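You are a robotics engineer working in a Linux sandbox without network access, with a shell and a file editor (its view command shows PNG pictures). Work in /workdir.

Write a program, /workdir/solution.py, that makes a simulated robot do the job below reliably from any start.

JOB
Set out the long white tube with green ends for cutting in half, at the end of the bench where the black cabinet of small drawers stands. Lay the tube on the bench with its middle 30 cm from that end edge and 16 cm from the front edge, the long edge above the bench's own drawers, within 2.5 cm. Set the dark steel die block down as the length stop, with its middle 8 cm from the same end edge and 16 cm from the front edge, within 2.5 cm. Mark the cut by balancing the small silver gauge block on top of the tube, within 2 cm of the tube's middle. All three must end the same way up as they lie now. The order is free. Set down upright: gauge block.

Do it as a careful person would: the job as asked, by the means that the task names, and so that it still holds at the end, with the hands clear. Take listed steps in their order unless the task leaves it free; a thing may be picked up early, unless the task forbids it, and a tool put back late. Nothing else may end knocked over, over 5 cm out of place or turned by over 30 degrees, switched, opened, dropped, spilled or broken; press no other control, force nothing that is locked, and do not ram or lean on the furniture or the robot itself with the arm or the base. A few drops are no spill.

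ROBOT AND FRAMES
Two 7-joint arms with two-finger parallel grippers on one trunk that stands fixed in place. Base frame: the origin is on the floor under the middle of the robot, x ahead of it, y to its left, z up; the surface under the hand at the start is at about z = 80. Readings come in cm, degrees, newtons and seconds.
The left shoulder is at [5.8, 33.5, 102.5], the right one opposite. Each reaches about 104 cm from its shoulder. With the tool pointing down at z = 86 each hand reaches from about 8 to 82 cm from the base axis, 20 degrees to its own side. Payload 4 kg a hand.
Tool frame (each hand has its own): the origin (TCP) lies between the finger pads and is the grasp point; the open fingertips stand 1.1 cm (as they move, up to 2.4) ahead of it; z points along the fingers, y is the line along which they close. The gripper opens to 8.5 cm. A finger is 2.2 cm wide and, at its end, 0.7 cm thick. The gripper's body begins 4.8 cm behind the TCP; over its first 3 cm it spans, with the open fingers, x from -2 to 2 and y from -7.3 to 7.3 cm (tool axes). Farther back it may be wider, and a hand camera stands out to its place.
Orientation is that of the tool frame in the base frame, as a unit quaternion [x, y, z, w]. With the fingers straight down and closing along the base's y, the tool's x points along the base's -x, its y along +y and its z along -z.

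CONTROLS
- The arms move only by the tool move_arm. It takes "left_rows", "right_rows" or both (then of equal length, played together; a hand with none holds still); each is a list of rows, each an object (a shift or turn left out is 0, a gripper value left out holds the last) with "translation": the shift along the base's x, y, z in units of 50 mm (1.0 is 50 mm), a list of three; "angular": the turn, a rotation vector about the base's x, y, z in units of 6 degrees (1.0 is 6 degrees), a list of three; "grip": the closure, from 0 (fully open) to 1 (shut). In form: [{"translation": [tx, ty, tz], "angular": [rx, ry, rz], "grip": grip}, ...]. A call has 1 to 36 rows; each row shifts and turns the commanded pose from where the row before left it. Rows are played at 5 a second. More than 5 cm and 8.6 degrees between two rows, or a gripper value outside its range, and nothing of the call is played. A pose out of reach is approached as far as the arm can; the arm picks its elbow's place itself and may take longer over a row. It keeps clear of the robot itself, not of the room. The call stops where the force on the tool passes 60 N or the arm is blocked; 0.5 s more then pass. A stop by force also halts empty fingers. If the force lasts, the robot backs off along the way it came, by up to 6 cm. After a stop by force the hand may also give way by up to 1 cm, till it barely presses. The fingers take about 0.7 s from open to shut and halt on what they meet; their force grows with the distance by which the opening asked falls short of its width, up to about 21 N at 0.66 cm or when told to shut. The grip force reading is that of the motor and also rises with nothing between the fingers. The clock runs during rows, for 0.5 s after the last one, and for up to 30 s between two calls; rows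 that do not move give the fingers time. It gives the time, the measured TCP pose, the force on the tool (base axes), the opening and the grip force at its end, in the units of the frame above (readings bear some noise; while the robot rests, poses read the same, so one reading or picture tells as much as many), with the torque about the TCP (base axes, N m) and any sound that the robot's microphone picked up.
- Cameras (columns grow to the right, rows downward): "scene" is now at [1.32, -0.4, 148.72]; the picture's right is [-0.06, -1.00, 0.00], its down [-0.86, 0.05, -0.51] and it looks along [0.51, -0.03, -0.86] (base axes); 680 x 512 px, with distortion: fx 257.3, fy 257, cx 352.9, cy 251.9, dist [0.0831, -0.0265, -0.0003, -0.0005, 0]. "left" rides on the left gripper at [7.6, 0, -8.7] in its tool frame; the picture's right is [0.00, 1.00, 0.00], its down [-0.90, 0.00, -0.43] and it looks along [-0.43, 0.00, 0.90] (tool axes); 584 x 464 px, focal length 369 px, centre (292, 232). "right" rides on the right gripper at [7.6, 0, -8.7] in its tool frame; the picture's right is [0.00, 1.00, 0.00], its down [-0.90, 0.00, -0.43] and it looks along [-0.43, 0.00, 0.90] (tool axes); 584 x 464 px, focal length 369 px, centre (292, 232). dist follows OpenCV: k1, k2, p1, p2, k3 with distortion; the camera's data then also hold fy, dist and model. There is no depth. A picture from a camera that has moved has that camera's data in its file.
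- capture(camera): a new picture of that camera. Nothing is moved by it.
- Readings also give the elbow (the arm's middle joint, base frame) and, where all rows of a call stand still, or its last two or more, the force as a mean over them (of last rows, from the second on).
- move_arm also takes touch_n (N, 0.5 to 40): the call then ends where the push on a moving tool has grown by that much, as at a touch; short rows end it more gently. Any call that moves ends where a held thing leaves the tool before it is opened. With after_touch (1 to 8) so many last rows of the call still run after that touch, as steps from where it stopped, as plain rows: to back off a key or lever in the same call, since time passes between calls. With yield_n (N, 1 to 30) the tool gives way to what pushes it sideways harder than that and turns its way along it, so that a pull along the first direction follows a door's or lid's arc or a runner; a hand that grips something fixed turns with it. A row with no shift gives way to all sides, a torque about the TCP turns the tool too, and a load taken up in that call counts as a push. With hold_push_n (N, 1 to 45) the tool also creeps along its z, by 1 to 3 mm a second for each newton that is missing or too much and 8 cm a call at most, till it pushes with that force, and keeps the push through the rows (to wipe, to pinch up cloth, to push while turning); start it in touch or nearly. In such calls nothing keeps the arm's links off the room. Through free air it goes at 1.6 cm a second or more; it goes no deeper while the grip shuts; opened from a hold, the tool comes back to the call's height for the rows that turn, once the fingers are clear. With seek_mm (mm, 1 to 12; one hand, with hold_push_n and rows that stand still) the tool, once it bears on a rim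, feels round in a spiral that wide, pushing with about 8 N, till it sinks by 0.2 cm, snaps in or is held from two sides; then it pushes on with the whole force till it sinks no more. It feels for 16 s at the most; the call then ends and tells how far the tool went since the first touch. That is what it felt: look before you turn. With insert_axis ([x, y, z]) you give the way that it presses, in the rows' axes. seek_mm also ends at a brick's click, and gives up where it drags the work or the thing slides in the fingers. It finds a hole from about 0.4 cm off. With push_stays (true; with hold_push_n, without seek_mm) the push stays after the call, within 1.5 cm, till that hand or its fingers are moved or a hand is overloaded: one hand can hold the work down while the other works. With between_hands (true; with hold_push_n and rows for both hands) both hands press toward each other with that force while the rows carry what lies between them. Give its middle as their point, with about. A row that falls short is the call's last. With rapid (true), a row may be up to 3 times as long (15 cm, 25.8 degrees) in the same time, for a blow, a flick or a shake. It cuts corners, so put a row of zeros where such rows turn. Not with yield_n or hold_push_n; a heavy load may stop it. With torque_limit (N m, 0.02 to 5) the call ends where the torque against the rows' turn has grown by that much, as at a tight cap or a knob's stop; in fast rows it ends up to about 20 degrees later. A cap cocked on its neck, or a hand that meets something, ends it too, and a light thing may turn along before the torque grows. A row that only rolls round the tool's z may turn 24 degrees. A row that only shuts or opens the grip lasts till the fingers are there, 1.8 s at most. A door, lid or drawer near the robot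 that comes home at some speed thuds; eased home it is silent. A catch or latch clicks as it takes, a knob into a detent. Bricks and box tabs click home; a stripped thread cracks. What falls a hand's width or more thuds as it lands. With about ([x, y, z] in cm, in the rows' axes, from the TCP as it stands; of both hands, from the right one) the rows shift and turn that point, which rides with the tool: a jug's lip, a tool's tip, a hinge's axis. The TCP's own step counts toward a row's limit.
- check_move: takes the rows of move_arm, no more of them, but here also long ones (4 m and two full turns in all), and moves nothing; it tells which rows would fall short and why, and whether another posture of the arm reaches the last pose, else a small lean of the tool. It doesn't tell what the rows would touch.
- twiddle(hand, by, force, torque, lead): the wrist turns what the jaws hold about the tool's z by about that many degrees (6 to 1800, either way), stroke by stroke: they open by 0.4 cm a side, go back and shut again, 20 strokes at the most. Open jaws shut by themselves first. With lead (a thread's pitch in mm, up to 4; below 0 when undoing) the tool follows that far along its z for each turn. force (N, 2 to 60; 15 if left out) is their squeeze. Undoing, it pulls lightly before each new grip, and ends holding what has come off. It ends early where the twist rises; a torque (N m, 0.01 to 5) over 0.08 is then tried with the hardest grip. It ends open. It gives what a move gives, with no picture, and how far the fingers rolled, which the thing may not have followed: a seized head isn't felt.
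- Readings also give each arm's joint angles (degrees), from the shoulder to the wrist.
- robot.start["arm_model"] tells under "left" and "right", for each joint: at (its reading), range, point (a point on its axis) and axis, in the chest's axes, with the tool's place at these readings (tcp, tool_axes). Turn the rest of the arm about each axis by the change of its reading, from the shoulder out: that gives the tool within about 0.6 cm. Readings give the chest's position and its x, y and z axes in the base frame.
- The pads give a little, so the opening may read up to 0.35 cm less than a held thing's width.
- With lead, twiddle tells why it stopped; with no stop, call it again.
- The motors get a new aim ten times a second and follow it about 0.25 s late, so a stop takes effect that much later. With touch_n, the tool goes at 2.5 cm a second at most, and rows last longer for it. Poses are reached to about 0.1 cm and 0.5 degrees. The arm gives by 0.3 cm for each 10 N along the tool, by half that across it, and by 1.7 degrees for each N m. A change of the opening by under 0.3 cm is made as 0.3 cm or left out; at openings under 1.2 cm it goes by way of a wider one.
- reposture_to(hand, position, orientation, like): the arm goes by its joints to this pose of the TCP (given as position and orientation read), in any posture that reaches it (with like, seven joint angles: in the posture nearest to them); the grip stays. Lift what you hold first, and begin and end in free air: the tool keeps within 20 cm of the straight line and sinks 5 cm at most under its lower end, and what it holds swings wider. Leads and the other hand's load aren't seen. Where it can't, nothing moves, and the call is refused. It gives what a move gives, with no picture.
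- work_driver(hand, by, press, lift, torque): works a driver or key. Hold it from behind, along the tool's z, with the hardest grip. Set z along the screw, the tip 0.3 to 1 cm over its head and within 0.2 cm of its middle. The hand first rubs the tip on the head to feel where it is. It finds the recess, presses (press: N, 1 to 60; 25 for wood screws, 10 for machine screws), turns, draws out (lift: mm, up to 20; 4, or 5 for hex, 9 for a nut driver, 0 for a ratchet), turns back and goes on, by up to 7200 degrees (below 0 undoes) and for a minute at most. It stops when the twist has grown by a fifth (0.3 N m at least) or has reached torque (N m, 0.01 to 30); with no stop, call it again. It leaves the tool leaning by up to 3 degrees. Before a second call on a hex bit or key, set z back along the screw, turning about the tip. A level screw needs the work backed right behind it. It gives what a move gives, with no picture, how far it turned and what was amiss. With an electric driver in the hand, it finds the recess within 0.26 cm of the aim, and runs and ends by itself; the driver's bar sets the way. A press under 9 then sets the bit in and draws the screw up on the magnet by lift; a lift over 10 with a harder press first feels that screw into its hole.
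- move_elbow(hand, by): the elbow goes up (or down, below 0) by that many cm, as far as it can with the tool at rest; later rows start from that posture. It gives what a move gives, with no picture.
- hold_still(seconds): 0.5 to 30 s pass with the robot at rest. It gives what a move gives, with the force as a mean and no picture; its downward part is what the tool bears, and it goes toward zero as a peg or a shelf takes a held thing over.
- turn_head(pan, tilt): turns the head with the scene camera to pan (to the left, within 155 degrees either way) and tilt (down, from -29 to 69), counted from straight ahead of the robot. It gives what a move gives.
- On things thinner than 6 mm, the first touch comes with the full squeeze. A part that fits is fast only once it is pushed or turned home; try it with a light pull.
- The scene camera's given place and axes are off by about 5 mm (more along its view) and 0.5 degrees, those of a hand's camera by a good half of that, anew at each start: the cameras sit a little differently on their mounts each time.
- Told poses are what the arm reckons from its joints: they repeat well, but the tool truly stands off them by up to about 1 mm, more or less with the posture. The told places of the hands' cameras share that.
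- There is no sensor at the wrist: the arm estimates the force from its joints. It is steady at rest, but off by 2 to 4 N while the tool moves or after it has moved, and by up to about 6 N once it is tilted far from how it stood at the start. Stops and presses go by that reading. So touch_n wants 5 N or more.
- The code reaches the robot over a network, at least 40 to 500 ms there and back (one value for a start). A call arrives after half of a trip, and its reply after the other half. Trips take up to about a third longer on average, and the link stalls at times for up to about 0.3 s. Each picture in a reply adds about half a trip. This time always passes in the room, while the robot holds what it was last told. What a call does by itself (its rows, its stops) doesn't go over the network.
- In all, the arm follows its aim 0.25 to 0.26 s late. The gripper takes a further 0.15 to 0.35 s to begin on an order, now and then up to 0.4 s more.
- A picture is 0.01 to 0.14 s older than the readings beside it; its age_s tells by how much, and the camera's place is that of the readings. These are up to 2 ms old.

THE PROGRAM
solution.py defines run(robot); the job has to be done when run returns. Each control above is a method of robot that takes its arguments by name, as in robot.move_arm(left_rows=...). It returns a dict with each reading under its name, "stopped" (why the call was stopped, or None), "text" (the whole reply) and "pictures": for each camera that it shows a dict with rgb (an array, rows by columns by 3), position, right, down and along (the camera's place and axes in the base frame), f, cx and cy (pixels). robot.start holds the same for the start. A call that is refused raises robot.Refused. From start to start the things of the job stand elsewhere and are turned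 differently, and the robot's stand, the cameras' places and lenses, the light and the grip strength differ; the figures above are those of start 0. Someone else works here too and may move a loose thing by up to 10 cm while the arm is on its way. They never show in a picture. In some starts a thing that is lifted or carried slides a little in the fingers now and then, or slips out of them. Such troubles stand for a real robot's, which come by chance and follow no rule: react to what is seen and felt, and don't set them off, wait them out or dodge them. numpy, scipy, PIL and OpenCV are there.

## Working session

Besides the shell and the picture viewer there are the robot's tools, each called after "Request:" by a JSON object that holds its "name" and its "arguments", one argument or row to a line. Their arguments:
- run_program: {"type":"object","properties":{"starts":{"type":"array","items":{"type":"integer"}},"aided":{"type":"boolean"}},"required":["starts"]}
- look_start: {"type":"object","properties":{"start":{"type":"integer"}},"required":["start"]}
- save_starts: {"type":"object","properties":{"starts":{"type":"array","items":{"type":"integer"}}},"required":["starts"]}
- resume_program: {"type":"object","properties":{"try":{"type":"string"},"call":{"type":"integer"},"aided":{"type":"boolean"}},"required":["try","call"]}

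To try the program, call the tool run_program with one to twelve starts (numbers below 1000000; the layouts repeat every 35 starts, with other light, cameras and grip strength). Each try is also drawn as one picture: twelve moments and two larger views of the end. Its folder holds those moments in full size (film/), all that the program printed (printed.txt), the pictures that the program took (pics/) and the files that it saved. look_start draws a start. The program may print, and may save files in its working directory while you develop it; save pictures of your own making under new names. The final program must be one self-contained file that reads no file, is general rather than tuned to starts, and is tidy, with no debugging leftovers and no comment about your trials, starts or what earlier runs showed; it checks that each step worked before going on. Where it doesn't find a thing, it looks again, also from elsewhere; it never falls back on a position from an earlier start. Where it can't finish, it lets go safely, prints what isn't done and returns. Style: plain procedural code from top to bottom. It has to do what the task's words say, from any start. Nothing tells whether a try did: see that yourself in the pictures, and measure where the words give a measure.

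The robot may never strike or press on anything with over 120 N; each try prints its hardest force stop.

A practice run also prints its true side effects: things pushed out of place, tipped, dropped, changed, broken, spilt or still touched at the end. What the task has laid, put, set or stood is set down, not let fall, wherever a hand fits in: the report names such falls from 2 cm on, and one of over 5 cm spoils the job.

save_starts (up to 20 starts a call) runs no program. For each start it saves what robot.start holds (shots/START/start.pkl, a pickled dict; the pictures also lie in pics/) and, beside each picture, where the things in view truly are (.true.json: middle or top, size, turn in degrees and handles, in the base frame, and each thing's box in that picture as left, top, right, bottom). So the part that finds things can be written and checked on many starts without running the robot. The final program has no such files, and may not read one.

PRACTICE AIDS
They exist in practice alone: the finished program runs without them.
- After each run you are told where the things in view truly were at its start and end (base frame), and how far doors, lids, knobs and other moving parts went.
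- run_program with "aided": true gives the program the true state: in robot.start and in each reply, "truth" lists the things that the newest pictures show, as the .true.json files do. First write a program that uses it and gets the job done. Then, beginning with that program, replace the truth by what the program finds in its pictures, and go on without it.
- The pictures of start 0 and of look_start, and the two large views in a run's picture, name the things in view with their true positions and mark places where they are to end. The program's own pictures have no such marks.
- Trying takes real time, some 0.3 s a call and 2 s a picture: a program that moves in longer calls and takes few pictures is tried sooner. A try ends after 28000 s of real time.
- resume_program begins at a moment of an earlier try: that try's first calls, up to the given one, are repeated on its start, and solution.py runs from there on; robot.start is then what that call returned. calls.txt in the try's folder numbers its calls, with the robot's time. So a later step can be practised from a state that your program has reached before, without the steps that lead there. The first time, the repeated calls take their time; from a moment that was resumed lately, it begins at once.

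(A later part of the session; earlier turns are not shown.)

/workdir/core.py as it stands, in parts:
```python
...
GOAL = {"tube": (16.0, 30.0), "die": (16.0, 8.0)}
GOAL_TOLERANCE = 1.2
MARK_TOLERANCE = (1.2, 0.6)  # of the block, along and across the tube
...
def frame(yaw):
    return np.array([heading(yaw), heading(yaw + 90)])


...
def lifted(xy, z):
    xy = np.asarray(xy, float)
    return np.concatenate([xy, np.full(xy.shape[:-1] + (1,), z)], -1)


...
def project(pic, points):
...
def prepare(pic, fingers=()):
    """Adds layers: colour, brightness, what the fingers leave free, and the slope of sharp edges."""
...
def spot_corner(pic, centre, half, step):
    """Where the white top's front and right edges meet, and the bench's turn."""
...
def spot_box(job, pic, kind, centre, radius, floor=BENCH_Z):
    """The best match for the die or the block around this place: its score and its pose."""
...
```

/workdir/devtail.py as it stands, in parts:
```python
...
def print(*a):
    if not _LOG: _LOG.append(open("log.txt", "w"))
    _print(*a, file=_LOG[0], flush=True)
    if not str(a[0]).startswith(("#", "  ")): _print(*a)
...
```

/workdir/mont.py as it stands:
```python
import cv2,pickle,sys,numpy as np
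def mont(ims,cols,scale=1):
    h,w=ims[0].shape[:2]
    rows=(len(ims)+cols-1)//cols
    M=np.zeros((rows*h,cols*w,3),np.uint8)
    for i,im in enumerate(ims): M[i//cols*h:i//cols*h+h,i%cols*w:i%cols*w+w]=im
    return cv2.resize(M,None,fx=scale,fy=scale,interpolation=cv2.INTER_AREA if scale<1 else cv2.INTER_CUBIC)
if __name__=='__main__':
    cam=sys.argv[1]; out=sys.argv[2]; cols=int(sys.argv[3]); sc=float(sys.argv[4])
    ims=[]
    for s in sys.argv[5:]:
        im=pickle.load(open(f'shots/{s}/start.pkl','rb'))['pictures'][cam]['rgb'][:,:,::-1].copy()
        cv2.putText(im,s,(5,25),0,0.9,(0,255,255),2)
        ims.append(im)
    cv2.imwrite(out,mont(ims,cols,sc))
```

Request:
{"name": "run_program", "arguments": {
  "starts": [35002,70039,105077,140114,175157,210197,245232,280271,315308,350348],
  "aided": false
}}

```text
start 35002: the program ran to its end; ended at 171 s after 83 calls; force stops 0; side effects: none; picture: runs/022_start35002/film.png
truly, at the start (base frame, cm): shipping tube middle [70.1, -4.5, 80.7], turned 90.0 degrees; tool bench top [60.5, 80.0, 80.0], turned 90.0 degrees; crimp die middle [51.2, -23.4, 81.9], turned 1.0 degrees; gauge block middle [51.6, 24.0, 81.0], turned 111.0 degrees; rag middle [60.1, 39.5, 80.2], its own corners [[70.8, 36.8, 80.1], [70.7, 36.9, 80.3], [51.2, 33.7, 80.3], [51.1, 33.5, 80.1]], 59% lying open; oil can middle [80.0, 30.1, 89.3], turned -90.0 degrees; demagnetiser run button middle [62.2, 50.8, 86.8], slid to -0.0 (shut 0.0, open 0.4); top left small parts cabinet drawer middle [86.5, 14.6, 104.8], slid to 0.0 (shut 0.0, open 12.5); second left small parts cabinet drawer middle [86.5, 14.6, 97.5], slid to 0.0 (shut 0.0, open 12.5); third left small parts cabinet drawer middle [86.5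, 14.6, 90.2], slid to 0.0 (shut 0.0, open 12.5); tweezers middle [39.6, 50.0, 80.5], turned -90.0 degrees; top second small parts cabinet drawer middle [86.5, 4.9, 104.8], slid to 0.0 (shut 0.0, open 12.5); second second small parts cabinet drawer middle [86.5, 4.9, 97.5], slid to 0.0 (shut 0.0, open 12.5); third second small parts cabinet drawer middle [86.5, 4.9, 90.2], slid to 0.0 (shut 0.0, open 12.5); bottom left small parts cabinet drawer middle [86.5, 14.6, 82.9], slid to 0.0 (shut 0.0, open 12.5); bottom second small parts cabinet drawer middle [86.5, 4.9, 82.9], slid to 0.0 (shut 0.0, open 12.5)
truly, at the end (base frame, cm): shipping tube middle [41.0, -0.1, 80.7], turned 90.0 degrees; crimp die middle [40.9, -22.1, 81.9], turned 0.0 degrees; gauge block middle [40.9, -0.6, 82.4], turned 90.0 degrees; tweezers middle [39.6, 50.0, 80.5], turned -90.0 degrees; demagnetiser run button middle [62.2, 50.8, 86.8], slid to -0.0 (shut 0.0, open 0.4); rag middle [60.1, 39.5, 80.2], its own corners [[70.8, 36.8, 80.1], [70.7, 36.9, 80.3], [51.2, 33.7, 80.3], [51.1, 33.5, 80.1]], 59% lying open; press punch middle [44.0, 69.7, 80.9], turned -90.0 degrees
truly, parts that move: demagnetiser run button slides from 0 (shut) to 4 (open) mm: -0 at the start, -0 to -0 on the way, -0 at the end; top left small parts cabinet drawer slides from 0 (shut) to 125 (open) mm: 0 at the start, 0 to 0 on the way, 0 at the end; second left small parts cabinet drawer slides from 0 (shut) to 125 (open) mm: 0 at the start, 0 to 0 on the way, 0 at the end; third left small parts cabinet drawer slides from 0 (shut) to 125 (open) mm: 0 at the start, 0 to 0 on the way, 0 at the end; top second small parts cabinet drawer slides from 0 (shut) to 125 (open) mm: 0 at the start, 0 to 0 on the way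, 0 at the end; second second small parts cabinet drawer slides from 0 (shut) to 125 (open) mm: 0 at the start, 0 to 0 on the way, 0 at the end; third second small parts cabinet drawer slides from 0 (shut) to 125 (open) mm: 0 at the start, 0 to 0 on the way, 0 at the end; bottom left small parts cabinet drawer slides from 0 (shut) to 125 (open) mm: 0 at the start, 0 to 0 on the way, 0 at the end
All three things are in place.

start 70039: the program ran to its end; ended at 199 s after 85 calls; force stops 0; side effects: none; picture: runs/022_start70039/film.png
truly, at the start (base frame, cm): shipping tube middle [71.0, 1.4, 80.7], turned 90.0 degrees; tool bench top [65.5, 85.0, 80.0], turned 90.0 degrees; crimp die middle [59.6, -20.9, 81.9], turned 141.0 degrees; gauge block middle [59.3, 25.0, 81.0], turned -152.0 degrees; top right small parts cabinet drawer middle [91.5, -9.5, 104.8], slid to 0.0 (shut 0.0, open 12.5); second right small parts cabinet drawer middle [91.5, -9.5, 97.5], slid to 0.0 (shut 0.0, open 12.5)
truly, at the end (base frame, cm): shipping tube middle [46.0, 4.9, 80.7], turned 90.0 degrees; crimp die middle [45.8, -17.2, 81.9], turned 180.0 degrees; gauge block middle [46.0, 4.8, 82.4], turned -90.0 degrees; tweezers middle [43.9, 55.0, 80.5], turned -90.0 degrees; demagnetiser run button middle [67.2, 55.8, 86.8], slid to -0.0 (shut 0.0, open 0.4); rag middle [65.1, 44.5, 80.2], its own corners [[75.8, 41.8, 80.1], [75.7, 41.9, 80.3], [56.2, 38.7, 80.3], [56.1, 38.5, 80.1]], 59% lying open
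truly, parts that move: top right small parts cabinet drawer slides from 0 (shut) to 125 (open) mm: 0 at the start, 0 to 0 on the way, 0 at the end; second right small parts cabinet drawer slides from 0 (shut) to 125 (open) mm: 0 at the start, 0 to 0 on the way, 0 at the end; demagnetiser run button slides from 0 (shut) to 4 (open) mm: -0 at the start, -0 to -0 on the way, -0 at the end; tool bench upper drawer slides from 0 (shut) to 336 (open) mm: 0 at the start, 0 to 0 on the way, 0 at the end; top third small parts cabinet drawer slides from 0 (shut) to 125 (open) mm: 0 at the start, 0 to 0 on the way, 0 at the end; second third small parts cabinet drawer slides from 0 (shut) to 125 (open) mm: 0 at the start, 0 to 0 on the way, 0 at the end; third right small parts cabinet drawer slides from 0 (shut) to 125 (open) mm: 0 at the start, 0 to 0 on the way, 0 at the end; third third small parts cabinet drawer slides from 0 (shut) to 125 (open) mm: 0 at the start, 0 to 0 on the way, 0 at the end
All three things are in place.

start 105077: the program ran to its end; ended at 223 s after 104 calls; force stops 0; side effects: none; picture: runs/022_start105077/film.png
truly, at the start (base frame, cm): shipping tube middle [57.8, -3.9, 80.7], turned 90.0 degrees; tool bench top [55.5, 80.0, 80.0], turned 90.0 degrees; crimp die middle [47.0, -23.8, 81.9], turned 100.0 degrees; gauge block middle [50.6, 16.7, 81.0], turned 139.0 degrees; top second small parts cabinet drawer middle [81.5, 4.9, 104.8], slid to 0.0 (shut 0.0, open 12.5); second second small parts cabinet drawer middle [81.5, 4.9, 97.5], slid to 0.0 (shut 0.0, open 12.5); third second small parts cabinet drawer middle [81.5, 4.9, 90.2], slid to 0.0 (shut 0.0, open 12.5); top third small parts cabinet drawer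 middle [81.5, -4.8, 104.8], slid to 0.0 (shut 0.0, open 12.5); third left small parts cabinet drawer middle [81.5, 14.6, 90.2], slid to 0.0 (shut 0.0, open 12.5); second third small parts cabinet drawer middle [81.5, -4.8, 97.5], slid to 0.0 (shut 0.0, open 12.5); oil can middle [75.0, 30.1, 89.3], turned -90.0 degrees; rag middle [55.1, 39.5, 80.2], its own corners [[65.8, 36.8, 80.1], [65.7, 36.9, 80.3], [46.2, 33.7, 80.3], [46.1, 33.5, 80.1]], 59% lying open; third third small parts cabinet drawer middle [81.5, -4.8, 90.2], slid to 0.0 (shut 0.0, open 12.5); tool bench upper drawer middle [39.4, -3.0, 64.1], slid to 0.0 (shut 0.0, open 33.6); bottom second small parts cabinet drawer middle [81.5, 4.9, 82.9], slid to 0.0 (shut 0.0, open 12.5); top right small parts cabinet drawer middle [81.5, -14.5, 104.8], slid to 0.0 (shut 0.0, open 12.5)
truly, at the end (base frame, cm): shipping tube middle [35.4, 0.8, 80.7], turned 91.0 degrees; crimp die middle [35.8, -21.5, 81.9], turned 91.0 degrees; gauge block middle [35.3, 0.6, 82.4], turned 91.0 degrees; tweezers middle [32.6, 50.0, 80.5], turned -90.0 degrees; demagnetiser run button middle [57.2, 50.8, 86.8], slid to -0.0 (shut 0.0, open 0.4); rag middle [55.1, 39.5, 80.2], its own corners [[65.8, 36.8, 80.1], [65.7, 36.9, 80.3], [46.2, 33.7, 80.3], [46.1, 33.5, 80.1]], 59% lying open; press punch middle [39.0, 69.7, 80.9], turned -90.0 degrees; demagnetiser power switch middle [56.7, 71.8, 86.2], turned to 0.0 degrees (shut 0.0, open 90.0)
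truly, parts that move: top second small parts cabinet drawer slides from 0 (shut) to 125 (open) mm: 0 at the start, 0 to 0 on the way, 0 at the end; second second small parts cabinet drawer slides from 0 (shut) to 125 (open) mm: 0 at the start, 0 to 0 on the way, 0 at the end; third second small parts cabinet drawer slides from 0 (shut) to 125 (open) mm: 0 at the start, 0 to 0 on the way, 0 at the end; top third small parts cabinet drawer slides from 0 (shut) to 125 (open) mm: 0 at the start, 0 to 0 on the way, 0 at the end; third left small parts cabinet drawer slides from 0 (shut) to 125 (open) mm: 0 at the start, 0 to 0 on the way, 0 at the end; second third small parts cabinet drawer slides from 0 (shut) to 125 (open) mm: 0 at the start, 0 to 0 on the way, 0 at the end; third third small parts cabinet drawer slides from 0 (shut) to 125 (open) mm: 0 at the start, 0 to 0 on the way, 0 at the end; tool bench upper drawer slides from 0 (shut) to 336 (open) mm: 0 at the start, 0 to 0 on the way, 0 at the end
The die has slipped out of the fingers and will be looked for again.
The die has slipped out of the fingers and will be looked for again.
The tube has slipped out of the fingers and will be looked for again.
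All three things are in place.

start 140114: the program ran to its end; ended at 183 s after 74 calls; force stops 0; side effects: none; picture: runs/022_start140114/film.png
truly, at the start (base frame, cm): shipping tube middle [61.7, -10.4, 80.7], turned 90.0 degrees; crimp die middle [54.0, -28.0, 81.9], turned -12.0 degrees; gauge block middle [55.2, 21.1, 81.0], turned -12.0 degrees; top left small parts cabinet drawer middle [86.5, 9.6, 104.8], slid to 0.0 (shut 0.0, open 12.5); top second small parts cabinet drawer middle [86.5, -0.1, 104.8], slid to 0.0 (shut 0.0, open 12.5); second second small parts cabinet drawer middle [86.5, -0.1, 97.5], slid to 0.0 (shut 0.0, open 12.5); third left small parts cabinet drawer middle [86.5, 9.6, 90.2], slid to 0.0 (shut 0.0, open 12.5); top third small parts cabinet drawer middle [86.5, -9.8, 104.8], slid to 0.0 (shut 0.0, open 12.5); third second small parts cabinet drawer middle [86.5, -0.1, 90.2], slid to 0.0 (shut 0.0, open 12.5); oil can middle [80.0, 25.1, 89.3], turned -90.0 degrees; second third small parts cabinet drawer middle [86.5, -9.8, 97.5], slid to 0.0 (shut 0.0, open 12.5); rag middle [60.1, 34.5, 80.2], its own corners [[70.8, 31.8, 80.1], [70.7, 31.9, 80.3], [51.2, 28.7, 80.3], [51.1, 28.5, 80.1]], 59% lying open; top right small parts cabinet drawer middle [86.5, -19.5, 104.8], slid to 0.0 (shut 0.0, open 12.5); second right small parts cabinet drawer middle [86.5, -19.5, 97.5], slid to 0.0 (shut 0.0, open 12.5); third third small parts cabinet drawer middle [86.5, -9.8, 90.2], slid to 0.0 (shut 0.0, open 12.5); bottom left small parts cabinet drawer middle [86.5, 9.6, 82.9], slid to 0.0 (shut 0.0, open 12.5)
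truly, at the end (base frame, cm): shipping tube middle [40.8, -5.2, 80.7], turned 90.0 degrees; tool bench top [60.5, 75.0, 80.0], turned 90.0 degrees; crimp die middle [40.7, -26.9, 81.9], turned 0.0 degrees; gauge block middle [40.7, -5.0, 82.4], turned 90.0 degrees; tweezers middle [41.3, 45.0, 80.5], turned -90.0 degrees; demagnetiser run button middle [62.2, 45.8, 86.8], slid to -0.0 (shut 0.0, open 0.4); press punch middle [44.0, 64.7, 80.9], turned -90.0 degrees; rag middle [60.1, 34.5, 80.2], its own corners [[70.8, 31.8, 80.1], [70.7, 31.9, 80.3], [51.2, 28.7, 80.3], [51.1, 28.5, 80.1]], 59% lying open; demagnetiser power switch middle [61.7, 66.8, 86.2], turned to 0.0 degrees (shut 0.0, open 90.0)
truly, parts that move: top left small parts cabinet drawer slides from 0 (shut) to 125 (open) mm: 0 at the start, 0 to 0 on the way, 0 at the end; top second small parts cabinet drawer slides from 0 (shut) to 125 (open) mm: 0 at the start, 0 to 0 on the way, 0 at the end; second second small parts cabinet drawer slides from 0 (shut) to 125 (open) mm: 0 at the start, 0 to 0 on the way, 0 at the end; third left small parts cabinet drawer slides from 0 (shut) to 125 (open) mm: 0 at the start, 0 to 0 on the way, 0 at the end; top third small parts cabinet drawer slides from 0 (shut) to 125 (open) mm: 0 at the start, 0 to 0 on the way, 0 at the end; third second small parts cabinet drawer slides from 0 (shut) to 125 (open) mm: 0 at the start, 0 to 0 on the way, 0 at the end; second third small parts cabinet drawer slides from 0 (shut) to 125 (open) mm: 0 at the start, 0 to 0 on the way, 0 at the end; top right small parts cabinet drawer slides from 0 (shut) to 125 (open) mm: 0 at the start, 0 to 0 on the way, 0 at the end
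All three things are in place.

start 175157: the program ran to its end; ended at 158 s after 74 calls; force stops 0; side effects: none; picture: runs/022_start175157/film.png
truly, at the start (base frame, cm): shipping tube middle [65.7, -7.0, 80.7], turned 90.0 degrees; tool bench top [65.5, 80.0, 80.0], turned 90.0 degrees; crimp die middle [55.8, -22.3, 81.9], turned 89.0 degrees; gauge block middle [57.6, 22.7, 81.0], turned -130.0 degrees; top right small parts cabinet drawer middle [91.5, -14.5, 104.8], slid to 0.0 (shut 0.0, open 12.5); rag middle [65.1, 39.6, 80.2], its own corners [[75.8, 36.8, 80.1], [75.7, 36.9, 80.3], [56.2, 33.7, 80.3], [56.1, 33.5, 80.1]], 59% lying open; second right small parts cabinet drawer middle [91.5, -14.5, 97.5], slid to 0.0 (shut 0.0, open 12.5)
truly, at the end (base frame, cm): shipping tube middle [46.3, 0.3, 80.7], turned 91.0 degrees; tool bench top [65.5, 80.0, 80.0], turned 90.0 degrees; crimp die middle [46.9, -21.8, 81.9], turned 90.0 degrees; gauge block middle [46.1, 0.2, 82.4], turned -89.0 degrees; tweezers middle [46.4, 50.0, 80.5], turned -90.0 degrees; demagnetiser run button middle [67.2, 50.8, 86.8], slid to -0.0 (shut 0.0, open 0.4); rag middle [65.1, 39.6, 80.2], its own corners [[75.8, 36.8, 80.1], [75.7, 36.9, 80.3], [56.2, 33.7, 80.3], [56.1, 33.5, 80.1]], 59% lying open; press punch middle [49.0, 69.7, 80.9], turned -90.0 degrees
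truly, parts that move: top right small parts cabinet drawer slides from 0 (shut) to 125 (open) mm: 0 at the start, 0 to 0 on the way, 0 at the end; second right small parts cabinet drawer slides from 0 (shut) to 125 (open) mm: 0 at the start, 0 to 0 on the way, 0 at the end; demagnetiser run button slides from 0 (shut) to 4 (open) mm: -0 at the start, -0 to -0 on the way, -0 at the end; tool bench upper drawer slides from 0 (shut) to 336 (open) mm: 0 at the start, 0 to 0 on the way, 0 at the end; top third small parts cabinet drawer slides from 0 (shut) to 125 (open) mm: 0 at the start, 0 to 0 on the way, 0 at the end; second third small parts cabinet drawer slides from 0 (shut) to 125 (open) mm: 0 at the start, 0 to 0 on the way, 0 at the end; third right small parts cabinet drawer slides from 0 (shut) to 125 (open) mm: 0 at the start, 0 to 0 on the way, 0 at the end; third third small parts cabinet drawer slides from 0 (shut) to 125 (open) mm: 0 at the start, 0 to 0 on the way, 0 at the end
The die has slipped out of the fingers and will be looked for again.
All three things are in place.

start 210197: the program ran to its end; ended at 181 s after 91 calls; force stops 0; side effects: none; picture: runs/022_start210197/film.png
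truly, at the start (base frame, cm): shipping tube middle [74.1, -5.5, 80.7], turned 90.0 degrees; tool bench top [60.5, 80.0, 80.0], turned 90.0 degrees; crimp die middle [53.6, -25.7, 81.9], turned -36.0 degrees; gauge block middle [52.8, 22.5, 81.0], turned 41.0 degrees; top right small parts cabinet drawer middle [86.5, -14.5, 104.8], slid to 0.0 (shut 0.0, open 12.5); second right small parts cabinet drawer middle [86.5, -14.5, 97.5], slid to 0.0 (shut 0.0, open 12.5); third right small parts cabinet drawer middle [86.5, -14.5, 90.2], slid to 0.0 (shut 0.0, open 12.5); top third small parts cabinet drawer middle [86.5, -4.8, 104.8], slid to 0.0 (shut 0.0, open 12.5); second third small parts cabinet drawer middle [86.5, -4.8, 97.5], slid to 0.0 (shut 0.0, open 12.5); top left small parts cabinet drawer middle [86.5, 14.6, 104.8], slid to 0.0 (shut 0.0, open 12.5); top second small parts cabinet drawer middle [86.5, 4.9, 104.8], slid to 0.0 (shut 0.0, open 12.5); third third small parts cabinet drawer middle [86.5, -4.8, 90.2], slid to 0.0 (shut 0.0, open 12.5); bottom right small parts cabinet drawer middle [86.5, -14.5, 82.9], slid to 0.0 (shut 0.0, open 12.5); second left small parts cabinet drawer middle [86.5, 14.6, 97.5], slid to 0.0 (shut 0.0, open 12.5); second second small parts cabinet drawer middle [86.5, 4.9, 97.5], slid to 0.0 (shut 0.0, open 12.5); rag middle [60.1, 39.5, 80.2], its own corners [[70.8, 36.8, 80.1], [70.7, 36.9, 80.3], [51.2, 33.7, 80.3], [51.1, 33.5, 80.1]], 59% lying open
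truly, at the end (base frame, cm): shipping tube middle [41.2, -0.1, 80.7], turned 89.0 degrees; crimp die middle [40.8, -22.2, 81.9], turned -1.0 degrees; gauge block middle [41.3, -0.2, 82.4], turned 89.0 degrees; tweezers middle [41.0, 50.0, 80.5], turned -90.0 degrees; demagnetiser run button middle [62.2, 50.8, 86.8], slid to -0.0 (shut 0.0, open 0.4); rag middle [60.1, 39.5, 80.2], its own corners [[70.8, 36.8, 80.1], [70.7, 36.9, 80.3], [51.2, 33.7, 80.3], [51.1, 33.5, 80.1]], 59% lying open; press punch middle [44.0, 69.7, 80.9], turned -90.0 degrees
truly, parts that move: top right small parts cabinet drawer slides from 0 (shut) to 125 (open) mm: 0 at the start, 0 to 0 on the way, 0 at the end; second right small parts cabinet drawer slides from 0 (shut) to 125 (open) mm: 0 at the start, 0 to 0 on the way, 0 at the end; third right small parts cabinet drawer slides from 0 (shut) to 125 (open) mm: 0 at the start, 0 to 0 on the way, 0 at the end; top third small parts cabinet drawer slides from 0 (shut) to 125 (open) mm: 0 at the start, 0 to 0 on the way, 0 at the end; second third small parts cabinet drawer slides from 0 (shut) to 125 (open) mm: 0 at the start, 0 to 0 on the way, 0 at the end; top left small parts cabinet drawer slides from 0 (shut) to 125 (open) mm: 0 at the start, 0 to 0 on the way, 0 at the end; top second small parts cabinet drawer slides from 0 (shut) to 125 (open) mm: 0 at the start, 0 to 0 on the way, 0 at the end; third third small parts cabinet drawer slides from 0 (shut) to 125 (open) mm: 0 at the start, 0 to 0 on the way, 0 at the end
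All three things are in place.

start 245232: the program ran to its end; ended at 201 s after 93 calls; force stops 0; side effects: none; picture: runs/022_start245232/film.png
truly, at the start (base frame, cm): shipping tube middle [74.1, -5.5, 80.7], turned 90.0 degrees; tool bench top [60.5, 80.0, 80.0], turned 90.0 degrees; crimp die middle [53.6, -25.7, 81.9], turned -36.0 degrees; gauge block middle [52.8, 22.5, 81.0], turned 41.0 degrees; top right small parts cabinet drawer middle [86.5, -14.5, 104.8], slid to 0.0 (shut 0.0, open 12.5); second right small parts cabinet drawer middle [86.5, -14.5, 97.5], slid to 0.0 (shut 0.0, open 12.5); top left small parts cabinet drawer middle [86.5, 14.6, 104.8], slid to 0.0 (shut 0.0, open 12.5); top second small parts cabinet drawer middle [86.5, 4.9, 104.8], slid to 0.0 (shut 0.0, open 12.5); third right small parts cabinet drawer middle [86.5, -14.5, 90.2], slid to 0.0 (shut 0.0, open 12.5); second left small parts cabinet drawer middle [86.5, 14.6, 97.5], slid to 0.0 (shut 0.0, open 12.5); second second small parts cabinet drawer middle [86.5, 4.9, 97.5], slid to 0.0 (shut 0.0, open 12.5); top third small parts cabinet drawer middle [86.5, -4.9, 104.8], slid to 0.0 (shut 0.0, open 12.5)
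truly, at the end (base frame, cm): shipping tube middle [40.7, 0.2, 80.7], turned 91.0 degrees; crimp die middle [40.7, -21.6, 81.9], turned 1.0 degrees; gauge block middle [40.6, 0.3, 82.4], turned 91.0 degrees; tweezers middle [41.0, 50.0, 80.5], turned -90.0 degrees; demagnetiser run button middle [62.2, 50.8, 86.8], slid to -0.0 (shut 0.0, open 0.4); rag middle [60.1, 39.5, 80.2], its own corners [[70.8, 36.8, 80.1], [70.7, 36.9, 80.3], [51.2, 33.7, 80.3], [51.1, 33.5, 80.1]], 59% lying open; press punch middle [44.0, 69.7, 80.9], turned -90.0 degrees
truly, parts that move: top right small parts cabinet drawer slides from 0 (shut) to 125 (open) mm: 0 at the start, 0 to 0 on the way, 0 at the end; second right small parts cabinet drawer slides from 0 (shut) to 125 (open) mm: 0 at the start, 0 to 0 on the way, 0 at the end; top left small parts cabinet drawer slides from 0 (shut) to 125 (open) mm: 0 at the start, 0 to 0 on the way, 0 at the end; top second small parts cabinet drawer slides from 0 (shut) to 125 (open) mm: 0 at the start, 0 to 0 on the way, 0 at the end; third right small parts cabinet drawer slides from 0 (shut) to 125 (open) mm: 0 at the start, 0 to 0 on the way, 0 at the end; second left small parts cabinet drawer slides from 0 (shut) to 125 (open) mm: 0 at the start, 0 to 0 on the way, 0 at the end; second second small parts cabinet drawer slides from 0 (shut) to 125 (open) mm: 0 at the start, 0 to 0 on the way, 0 at the end; top third small parts cabinet drawer slides from 0 (shut) to 125 (open) mm: 0 at the start, 0 to 0 on the way, 0 at the end
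All three things are in place.

start 280271: the program ran to its end; ended at 246 s after 104 calls; force stops 0; side effects: none; picture: runs/022_start280271/film.png
truly, at the start (base frame, cm): shipping tube middle [61.0, -4.7, 80.7], turned 90.0 degrees; crimp die middle [52.8, -25.6, 81.9], turned -111.0 degrees; gauge block middle [51.1, 20.3, 81.0], turned -179.0 degrees; tool bench upper drawer middle [44.4, -3.0, 64.1], slid to 0.0 (shut 0.0, open 33.6); rag middle [60.1, 39.5, 80.2], its own corners [[70.8, 36.8, 80.1], [70.7, 36.9, 80.3], [51.2, 33.7, 80.3], [51.1, 33.5, 80.1]], 59% lying open; top second small parts cabinet drawer middle [86.5, 4.9, 104.8], slid to 0.0 (shut 0.0, open 12.5); top left small parts cabinet drawer middle [86.5, 14.6, 104.8], slid to 0.0 (shut 0.0, open 12.5); second second small parts cabinet drawer middle [86.5, 4.9, 97.5], slid to 0.0 (shut 0.0, open 12.5); oil can middle [80.0, 30.0, 89.3], turned -90.0 degrees; third second small parts cabinet drawer middle [86.5, 4.9, 90.2], slid to 0.0 (shut 0.0, open 12.5); top third small parts cabinet drawer middle [86.5, -4.9, 104.8], slid to 0.0 (shut 0.0, open 12.5); second third small parts cabinet drawer middle [86.5, -4.9, 97.5], slid to 0.0 (shut 0.0, open 12.5)
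truly, at the end (base frame, cm): shipping tube middle [41.6, 0.2, 80.7], turned 90.0 degrees; crimp die middle [41.6, -21.0, 81.9], turned -90.0 degrees; gauge block middle [41.6, 0.0, 82.4], turned -89.0 degrees; tweezers middle [41.3, 50.0, 80.5], turned -90.0 degrees; demagnetiser run button middle [62.2, 50.8, 86.8], slid to -0.0 (shut 0.0, open 0.4); rag middle [60.1, 39.5, 80.2], its own corners [[70.8, 36.8, 80.1], [70.7, 36.9, 80.3], [51.2, 33.7, 80.3], [51.1, 33.5, 80.1]], 59% lying open; press punch middle [44.0, 69.7, 80.9], turned -90.0 degrees; demagnetiser power switch middle [61.8, 71.8, 86.2], turned to 0.0 degrees (shut 0.0, open 90.0)
truly, parts that move: tool bench upper drawer slides from 0 (shut) to 336 (open) mm: 0 at the start, 0 to 0 on the way, 0 at the end; top second small parts cabinet drawer slides from 0 (shut) to 125 (open) mm: 0 at the start, 0 to 0 on the way, 0 at the end; top left small parts cabinet drawer slides from 0 (shut) to 125 (open) mm: 0 at the start, 0 to 0 on the way, 0 at the end; second second small parts cabinet drawer slides from 0 (shut) to 125 (open) mm: 0 at the start, 0 to 0 on the way, 0 at the end; third second small parts cabinet drawer slides from 0 (shut) to 125 (open) mm: 0 at the start, 0 to 0 on the way, 0 at the end; top third small parts cabinet drawer slides from 0 (shut) to 125 (open) mm: 0 at the start, 0 to 0 on the way, 0 at the end; second third small parts cabinet drawer slides from 0 (shut) to 125 (open) mm: 0 at the start, 0 to 0 on the way, 0 at the end; demagnetiser run button slides from 0 (shut) to 4 (open) mm: -0 at the start, -0 to -0 on the way, -0 at the end
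All three things are in place.

start 315308: the program ran to its end; ended at 220 s after 110 calls; force stops 0; side effects: none; picture: runs/022_start315308/film.png
truly, at the start (base frame, cm): shipping tube middle [61.0, -6.2, 80.7], turned 90.0 degrees; tool bench top [60.5, 80.0, 80.0], turned 90.0 degrees; crimp die middle [52.7, -18.8, 81.9], turned 159.0 degrees; gauge block middle [51.7, 29.0, 81.0], turned -150.0 degrees; rag middle [60.1, 39.5, 80.2], its own corners [[70.8, 36.8, 80.1], [70.7, 36.9, 80.3], [51.2, 33.7, 80.3], [51.1, 33.5, 80.1]], 59% lying open; top right small parts cabinet drawer middle [86.5, -14.5, 104.8], slid to 0.0 (shut 0.0, open 12.5); second right small parts cabinet drawer middle [86.5, -14.5, 97.5], slid to 0.0 (shut 0.0, open 12.5); top left small parts cabinet drawer middle [86.5, 14.6, 104.8], slid to 0.0 (shut 0.0, open 12.5); tweezers middle [40.8, 50.0, 80.5], turned -90.0 degrees; top third small parts cabinet drawer middle [86.5, -4.8, 104.8], slid to 0.0 (shut 0.0, open 12.5); third right small parts cabinet drawer middle [86.5, -14.5, 90.2], slid to 0.0 (shut 0.0, open 12.5)
truly, at the end (base frame, cm): shipping tube middle [41.5, -0.1, 80.7], turned 89.0 degrees; crimp die middle [40.8, -22.1, 81.9], turned 179.0 degrees; gauge block middle [41.3, -0.1, 82.4], turned -91.0 degrees; tweezers middle [40.8, 50.0, 80.5], turned -90.0 degrees; demagnetiser run button middle [62.2, 50.8, 86.8], slid to -0.0 (shut 0.0, open 0.4); rag middle [60.1, 39.5, 80.2], its own corners [[70.8, 36.8, 80.1], [70.7, 36.9, 80.3], [51.2, 33.7, 80.3], [51.1, 33.5, 80.1]], 59% lying open; press punch middle [44.0, 69.7, 80.9], turned -90.0 degrees
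truly, parts that move: top right small parts cabinet drawer slides from 0 (shut) to 125 (open) mm: 0 at the start, 0 to 0 on the way, 0 at the end; second right small parts cabinet drawer slides from 0 (shut) to 125 (open) mm: 0 at the start, 0 to 0 on the way, 0 at the end; top left small parts cabinet drawer slides from 0 (shut) to 125 (open) mm: 0 at the start, 0 to 0 on the way, 0 at the end; top third small parts cabinet drawer slides from 0 (shut) to 125 (open) mm: 0 at the start, 0 to 0 on the way, 0 at the end; third right small parts cabinet drawer slides from 0 (shut) to 125 (open) mm: 0 at the start, 0 to 0 on the way, 0 at the end; demagnetiser run button slides from 0 (shut) to 4 (open) mm: -0 at the start, -0 to -0 on the way, -0 at the end; tool bench upper drawer slides from 0 (shut) to 336 (open) mm: 0 at the start, 0 to 0 on the way, 0 at the end; second third small parts cabinet drawer slides from 0 (shut) to 125 (open) mm: 0 at the start, 0 to 0 on the way, 0 at the end
The block has slipped out of the fingers and will be looked for again.
The block has slipped out of the fingers and will be looked for again.
All three things are in place.

start 350348: the program ran to its end; ended at 190 s after 83 calls; force stops 0; side effects: none; picture: runs/022_start350348/film.png
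truly, at the start (base frame, cm): shipping tube middle [67.9, -10.5, 80.7], turned 90.0 degrees; tool bench top [55.5, 75.0, 80.0], turned 90.0 degrees; crimp die middle [48.3, -25.0, 81.9], turned 42.0 degrees; gauge block middle [47.5, 17.1, 81.0], turned 163.0 degrees; top left small parts cabinet drawer middle [81.5, 9.6, 104.8], slid to 0.0 (shut 0.0, open 12.5); top second small parts cabinet drawer middle [81.5, -0.1, 104.8], slid to 0.0 (shut 0.0, open 12.5); second left small parts cabinet drawer middle [81.5, 9.6, 97.5], slid to 0.0 (shut 0.0, open 12.5); second second small parts cabinet drawer middle [81.5, -0.1, 97.5], slid to 0.0 (shut 0.0, open 12.5); rag middle [55.1, 34.5, 80.2], its own corners [[65.8, 31.8, 80.1], [65.7, 31.9, 80.3], [46.2, 28.7, 80.3], [46.1, 28.5, 80.1]], 59% lying open; oil can middle [75.0, 25.1, 89.3], turned -90.0 degrees; third left small parts cabinet drawer middle [81.5, 9.6, 90.2], slid to 0.0 (shut 0.0, open 12.5); top third small parts cabinet drawer middle [81.5, -9.8, 104.8], slid to 0.0 (shut 0.0, open 12.5); third second small parts cabinet drawer middle [81.5, -0.1, 90.2], slid to 0.0 (shut 0.0, open 12.5); top right small parts cabinet drawer middle [81.5, -19.5, 104.8], slid to 0.0 (shut 0.0, open 12.5); second third small parts cabinet drawer middle [81.5, -9.8, 97.5], slid to 0.0 (shut 0.0, open 12.5); second right small parts cabinet drawer middle [81.5, -19.5, 97.5], slid to 0.0 (shut 0.0, open 12.5)
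truly, at the end (base frame, cm): shipping tube middle [36.5, -5.0, 80.7], turned 89.0 degrees; tool bench top [55.5, 75.0, 80.0], turned 90.0 degrees; crimp die middle [36.3, -26.8, 81.9], turned -1.0 degrees; gauge block middle [36.5, -5.2, 82.4], turned -91.0 degrees; tweezers middle [36.3, 45.0, 80.5], turned -90.0 degrees; demagnetiser run button middle [57.2, 45.8, 86.8], slid to -0.0 (shut 0.0, open 0.4); rag middle [55.1, 34.5, 80.2], its own corners [[65.8, 31.8, 80.1], [65.7, 31.9, 80.3], [46.2, 28.7, 80.3], [46.1, 28.5, 80.1]], 59% lying open; press punch middle [39.0, 64.7, 80.9], turned -90.0 degrees; demagnetiser power switch middle [56.7, 66.8, 86.2], turned to 0.0 degrees (shut 0.0, open 90.0)
truly, parts that move: top left small parts cabinet drawer slides from 0 (shut) to 125 (open) mm: 0 at the start, 0 to 0 on the way, 0 at the end; top second small parts cabinet drawer slides from 0 (shut) to 125 (open) mm: 0 at the start, 0 to 0 on the way, 0 at the end; second left small parts cabinet drawer slides from 0 (shut) to 125 (open) mm: 0 at the start, 0 to 0 on the way, 0 at the end; second second small parts cabinet drawer slides from 0 (shut) to 125 (open) mm: 0 at the start, 0 to 0 on the way, 0 at the end; third left small parts cabinet drawer slides from 0 (shut) to 125 (open) mm: 0 at the start, 0 to 0 on the way, 0 at the end; top third small parts cabinet drawer slides from 0 (shut) to 125 (open) mm: 0 at the start, 0 to 0 on the way, 0 at the end; third second small parts cabinet drawer slides from 0 (shut) to 125 (open) mm: 0 at the start, 0 to 0 on the way, 0 at the end; top right small parts cabinet drawer slides from 0 (shut) to 125 (open) mm: 0 at the start, 0 to 0 on the way, 0 at the end
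All three things are in place.
```

```bash
cd /workdir; cmp core.py solution.py && echo same; for d in runs/022_*; do cmp -s $d/solution.py solution.py || echo differs $d; done; python - <<'E'
import numpy as np
# corner, tube, die, block (true values from the reports)
R={35002:((25,-30),(41.0,-0.1),(40.9,-22.1),(40.9,-0.6)),
70039:((30,-25),(46.0,4.9),(45.8,-17.2),(46.0,4.8)),
105077:((20,-30),(35.4,0.8),(35.8,-21.5),(35.3,0.6)),
140114:((25,-35),(40.8,-5.2),(40.7,-26.9),(40.7,-5.0)),
175157:((30,-30),(46.3,0.3),(46.9,-21.8),(46.1,0.2)),
210197:((25,-30),(41.2,-0.1),(40.8,-22.2),(41.3,-0.2)),
245232:((25,-30),(40.7,0.2),(40.7,-21.6),(40.6,0.3)),
280271:((25,-30),(41.6,0.2),(41.6,-21.0),(41.6,0.0)),
315308:((25,-30),(41.5,-0.1),(40.8,-22.1),(41.3,-0.1)),
350348:((20,-35),(36.5,-5.0),(36.3,-26.8),(36.5,-5.2))}
for k,v in R.items():
    c,t,d,b=map(np.array,v); n=np.linalg.norm
    print(k,k%35,'tube %.2f die %.2f block %.2f'%(n(t-c-[16,30]),n(d-c-[16,8]),n(b-t)))
E
ls runs/022_start280271/pics | grep png | tr '\n' ' '; echo; ls runs/022_start280271/film
```

```text
same
35002 2 tube 0.10 die 0.14 block 0.51
70039 4 tube 0.10 die 0.28 block 0.10
105077 7 tube 1.00 die 0.54 block 0.22
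140114 9 tube 0.28 die 0.32 block 0.22
175157 17 tube 0.42 die 0.92 block 0.22
210197 22 tube 0.22 die 0.28 block 0.14
245232 22 tube 0.36 die 0.50 block 0.14
280271 26 tube 0.63 die 1.17 block 0.20
315308 28 tube 0.51 die 0.22 block 0.20
350348 33 tube 0.50 die 0.36 block 0.20
000_left.png 000_right.png 000_scene.png 005_scene.png 007_right.png 010_right.png 012_right.png 016_left.png 020_right.png 023_right.png 034_right.png 036_right.png 047_right.png 049_right.png 052_right.png 054_right.png 067_right.png 071_left.png 074_left.png 076_left.png 077_scene.png 079_left.png 084_scene.png 091_left.png 094_left.png 097_right.png 100_right.png 109_right.png 112_right.png 116_left.png 118_left.png 122_right.png 124_right.png 128_left.png 130_left.png 
00_0s.png
01_12s.png
02_34s.png
03_49s.png
04_71s.png
05_90s.png
06_108s.png
07_130s.png
08_154s.png
09_176s.png
10_208s.png
11_246s.png
```

View /workdir/runs/022_start280271/film.png

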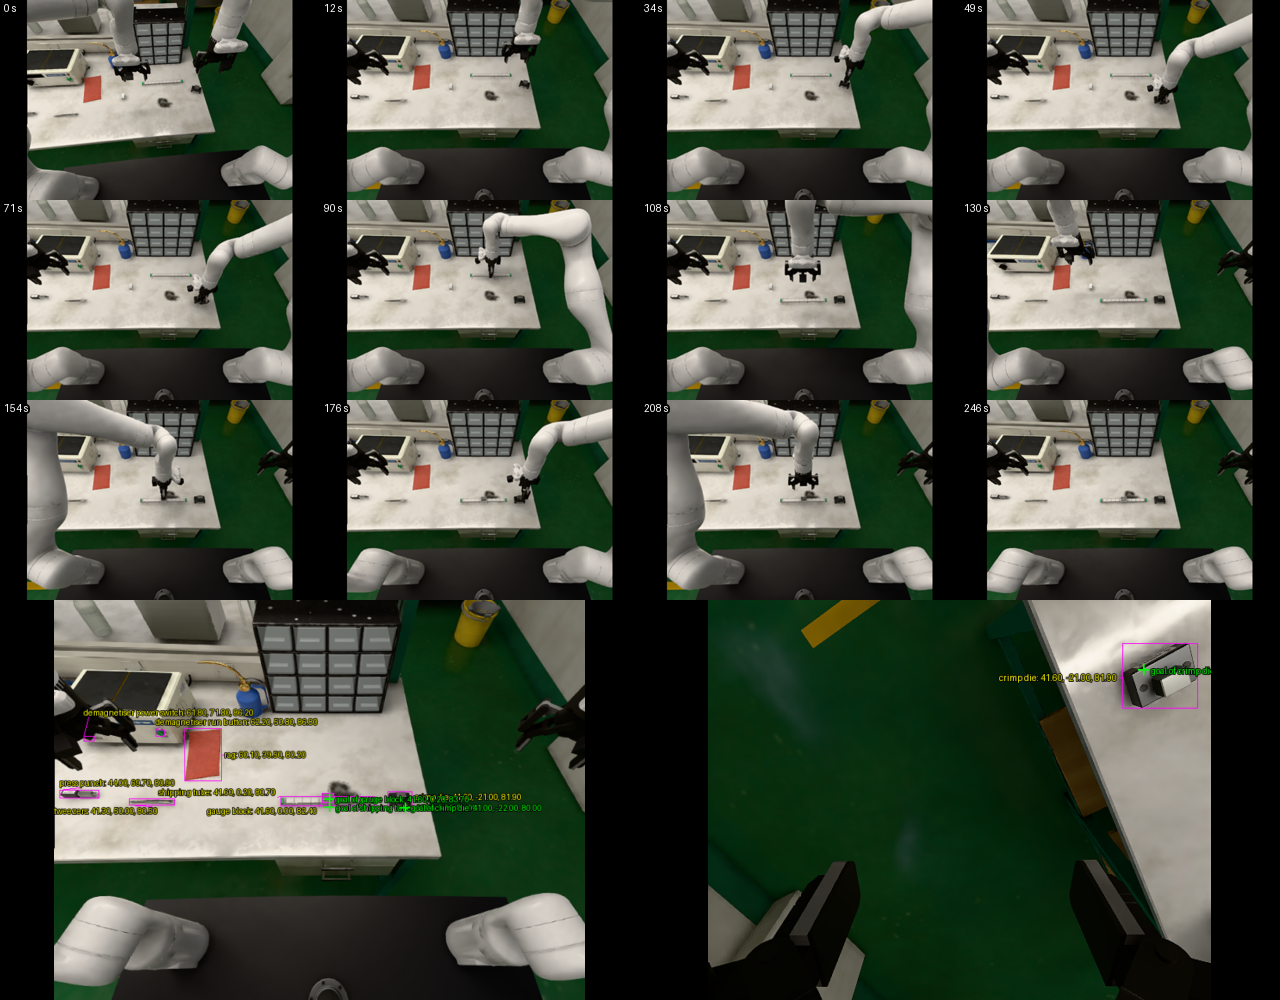

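```bash
cd /workdir; cat runs/022_start280271/pics/020_right.json; echo; cat > t5.py <<'E'
import core,cv2,json,numpy as np
from mont import mont
D='runs/022_start280271/pics/'
def load(n):
    j=json.load(open(D+n+'.json')); im=cv2.imread(D+n+'.png')
    p={k:(np.array(v,float) if isinstance(v,list) else v) for k,v in j.items()}; p['rgb']=im[:,:,::-1].copy(); return core.prepare(p),im
job={"corner":np.array([25.,-30]),"turn":0.0,"cabinet":54.7,"seen":{}}
p,_=load('007_right'); print('corner',core.spot_corner(p,job['corner']+12,22,0.1))
ims=[]
for n,c in [('020',(53,-25)),('023',(53,-25)),('034',(41,-22)),('036',(41,-22)),('047',(41,-22)),('097',(41,-22)),('100',(41,-22)),('109',(41,-22)),('122',(41,-22))]:
    p,im=load(n+'_right'); s,pose=core.spot_box(job,p,'die',np.array(c,float),11)
    print(n,np.round(p['position'],1),round(s,2),np.round(pose[0],2),pose[1])
    q=np.array([[3,2],[-3,2],[-3,-2],[3,-2]])@core.frame(pose[1])+pose[0]
    cv2.polylines(im,[core.project(p,core.lifted(q,81.6)).round().astype(np.int32)],True,(0,0,255),1); cv2.putText(im,n,(5,25),0,0.8,(0,0,255),2); ims.append(im)
cv2.imwrite('view/a.png',mont(ims,3,0.8))
E
python t5.py
```

```text
{"position": [44.25, -25.34, 111.66], "right": [0.0008, 1.0, 0.0065], "down": [0.9034, -0.0036, 0.4289], "along": [0.4289, 0.0054, -0.9034], "f": 368.8, "cx": 292.0, "cy": 232.0, "age_s": 0.046}
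corner (array([ 25.70325848, -29.48163917]), np.float64(0.0))
020 [ 44.2 -25.3 111.7] 0.92 [ 53.53 -25.38] 68.0
023 [ 56.4 -18.2  97.1] 0.92 [ 52.9  -26.23] 69.0
034 [ 32.  -21.6 111.6] 0.86 [ 42.63 -20.67] 95.0
036 [ 42.1 -13.   97.2] 0.94 [ 42.07 -21.44] 91.0
047 [ 32.2 -21.5 111.6] 0.88 [ 42.4  -20.63] 90.0
097 [ 32.7 -20.7 111.7] 0.89 [ 42.6  -20.57] 87.0
100 [ 43.  -12.9  97.2] 0.93 [ 42.   -21.43] 90.0
109 [ 32.2 -21.5 111.6] 0.86 [ 42.52 -20.78] 94.0
122 [ 32.8 -20.8 111.7] 0.89 [ 42.25 -20.76] 92.0
```

View /workdir/view/a.png

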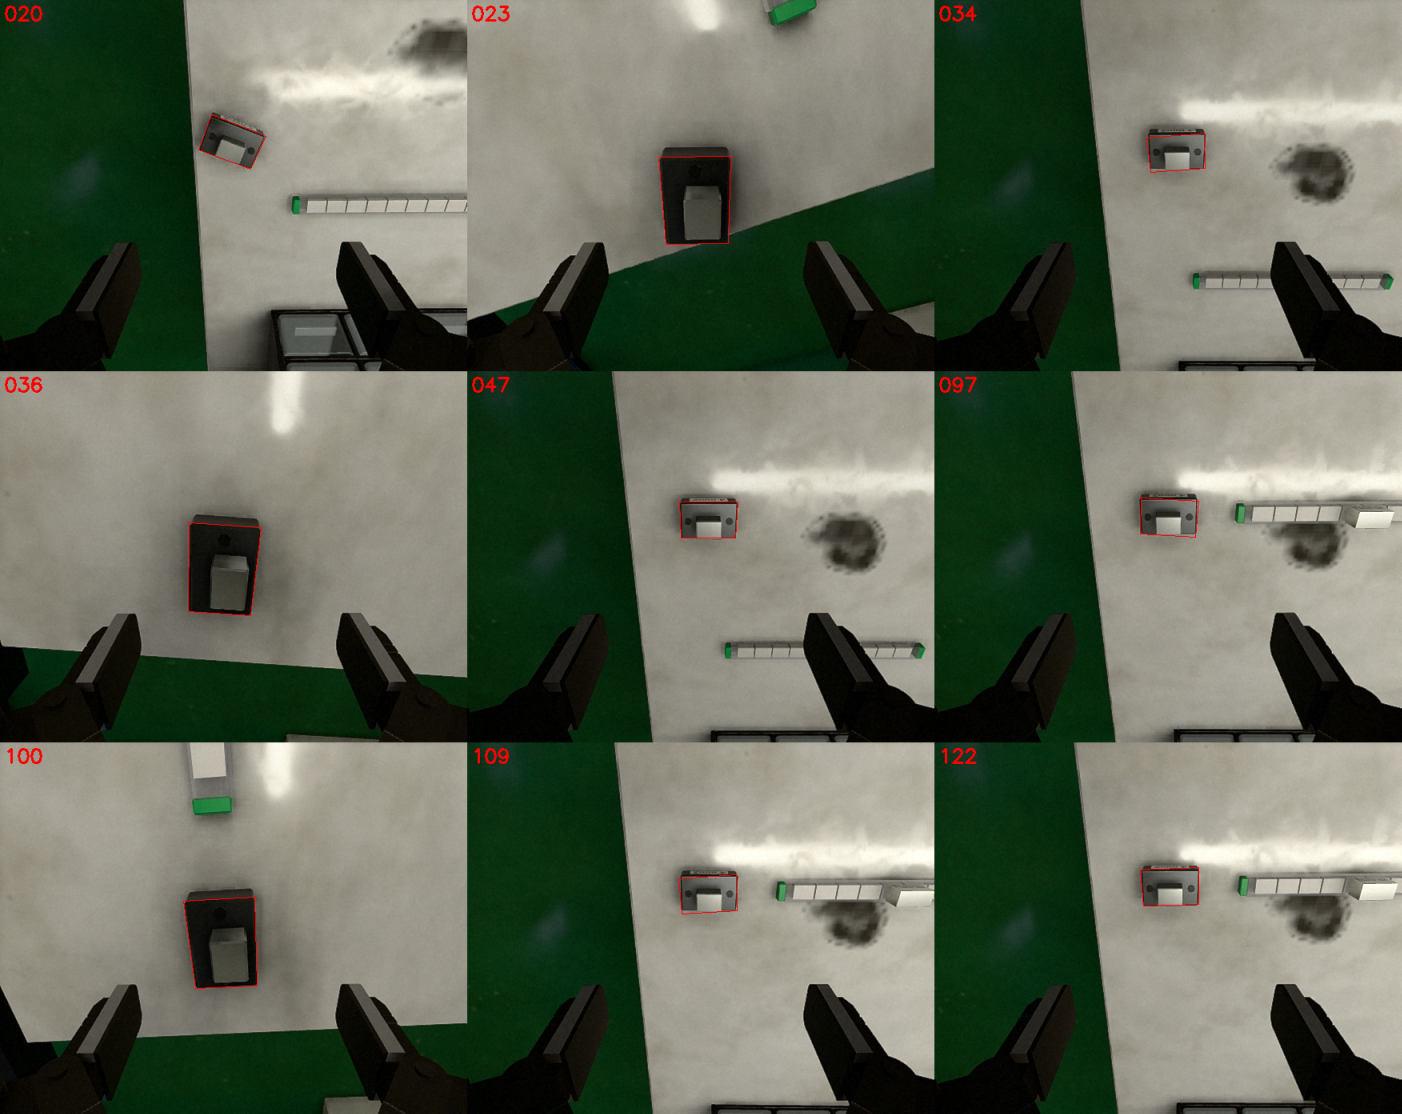

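```bash
cd /workdir; python - <<'E'
import glob,re,numpy as np
N=r'\s*([-\d.]+)\s*,?\s+([-\d.]+)\s*'
E={'die':[],'tube':[]}
for d in sorted(glob.glob('runs/0*')):
    if not re.search(r'/(009|01[0-35-9]|02[01])_',d): continue
    try: L=open(d+'/log.txt').read()
    except FileNotFoundError: continue
    c=re.findall(r'spot_corner \(array\(\['+N+r'\]\)',L)
    if not c: continue
    c=np.array(c[-1],float); ce=c-np.round(c/5)*5; high=False
    for l in L.split('\n'):
        m=re.match(r'#\d+ t=\S+ (left|right) .*?\[[-\d.]+, [-\d.]+, ([\d.]+)\] w',l)
        if m: high=abs(float(m.group(2))-103)<0.6
        m=re.match(r'\s+>#\d+ spot_(?:box )?(die|tube) \['+N+r'\] \S+ err \['+N+r'\]',l)
        if m and high:
            k=m.group(1); v=np.array(m.groups()[1:],float)
            if np.linalg.norm(v[:2]-c-[16,8 if k=='die' else 30])<2.5: E[k].append(np.linalg.norm(v[2:]-ce))
for k,v in E.items(): print(k,len(v),'error of the in-place check: median, 90%, 99%, max',np.round(np.percentile(v,[50,90,99,100]),2))
E
```

```text
die 154 error of the in-place check: median, 90%, 99%, max [0.22 0.36 0.45 1.66]
tube 139 error of the in-place check: median, 90%, 99%, max [0.22 0.44 0.66 0.67]
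```

```bash
cd /workdir; grep -nE 'spot_box die' runs/0*/log.txt | awk '{ if (match($0,/err \[[^]]*\]/)) { s=substr($0,RSTART+5,RLENGTH-6); split(s,a," "); e=sqrt(a[1]^2+a[2]^2); if (e>1.1 && e<3) print } }' | cut -c1-170
```

```text
runs/009_start6/log.txt:24:  >#20 spot_box die [50.25 -9.87] 27.0 err [-0.55 -1.97] 89.0 score 0.49
runs/015_start5465/log.txt:22:  >#18 spot_box die [ 61.58 -28.15] 0.0 err [0.98 1.55] -89.0 score 0.46
runs/016_start2113/log.txt:10:  >#7 spot_box die [ 38.01 -21.39] 1.0 err [1.91 0.11] 1.0 score 0.73
runs/019_start700/log.txt:22:  >#18 spot_box die [ 41.02 -16.35] 172.0 err [1.42 1.45] -90.0 score 0.39
runs/019_start703/log.txt:23:  >#18 spot_box die [ 45.2  -21.23] 37.0 err [ 0.5  -1.73] 2.0 score 0.44
runs/019_start706/log.txt:25:  >#20 spot_box die [ 47.72 -10.21] 32.0 err [-0.18 -1.31] -89.0 score 0.49
runs/020_start713/log.txt:23:  >#18 spot_box die [ 47.48 -23.76] 144.0 err [-0.82  0.94] 0.0 score 0.86
```

```bash
cd /workdir; sed -i 's/^GOAL_TOLERANCE = 1.2$/GOAL_TOLERANCE = 1.5/' core.py; cp core.py solution.py; diff core_v4.py solution.py; python -c "import solution"; python -c "print([s%35 for s in (420003,455005,490010,525013,560018,595019,630023,665024,700030,735034)])"
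```

```text
16c16
< GOAL_TOLERANCE = 1.2
---
> GOAL_TOLERANCE = 1.5
[3, 5, 10, 13, 18, 19, 23, 24, 30, 34]
```

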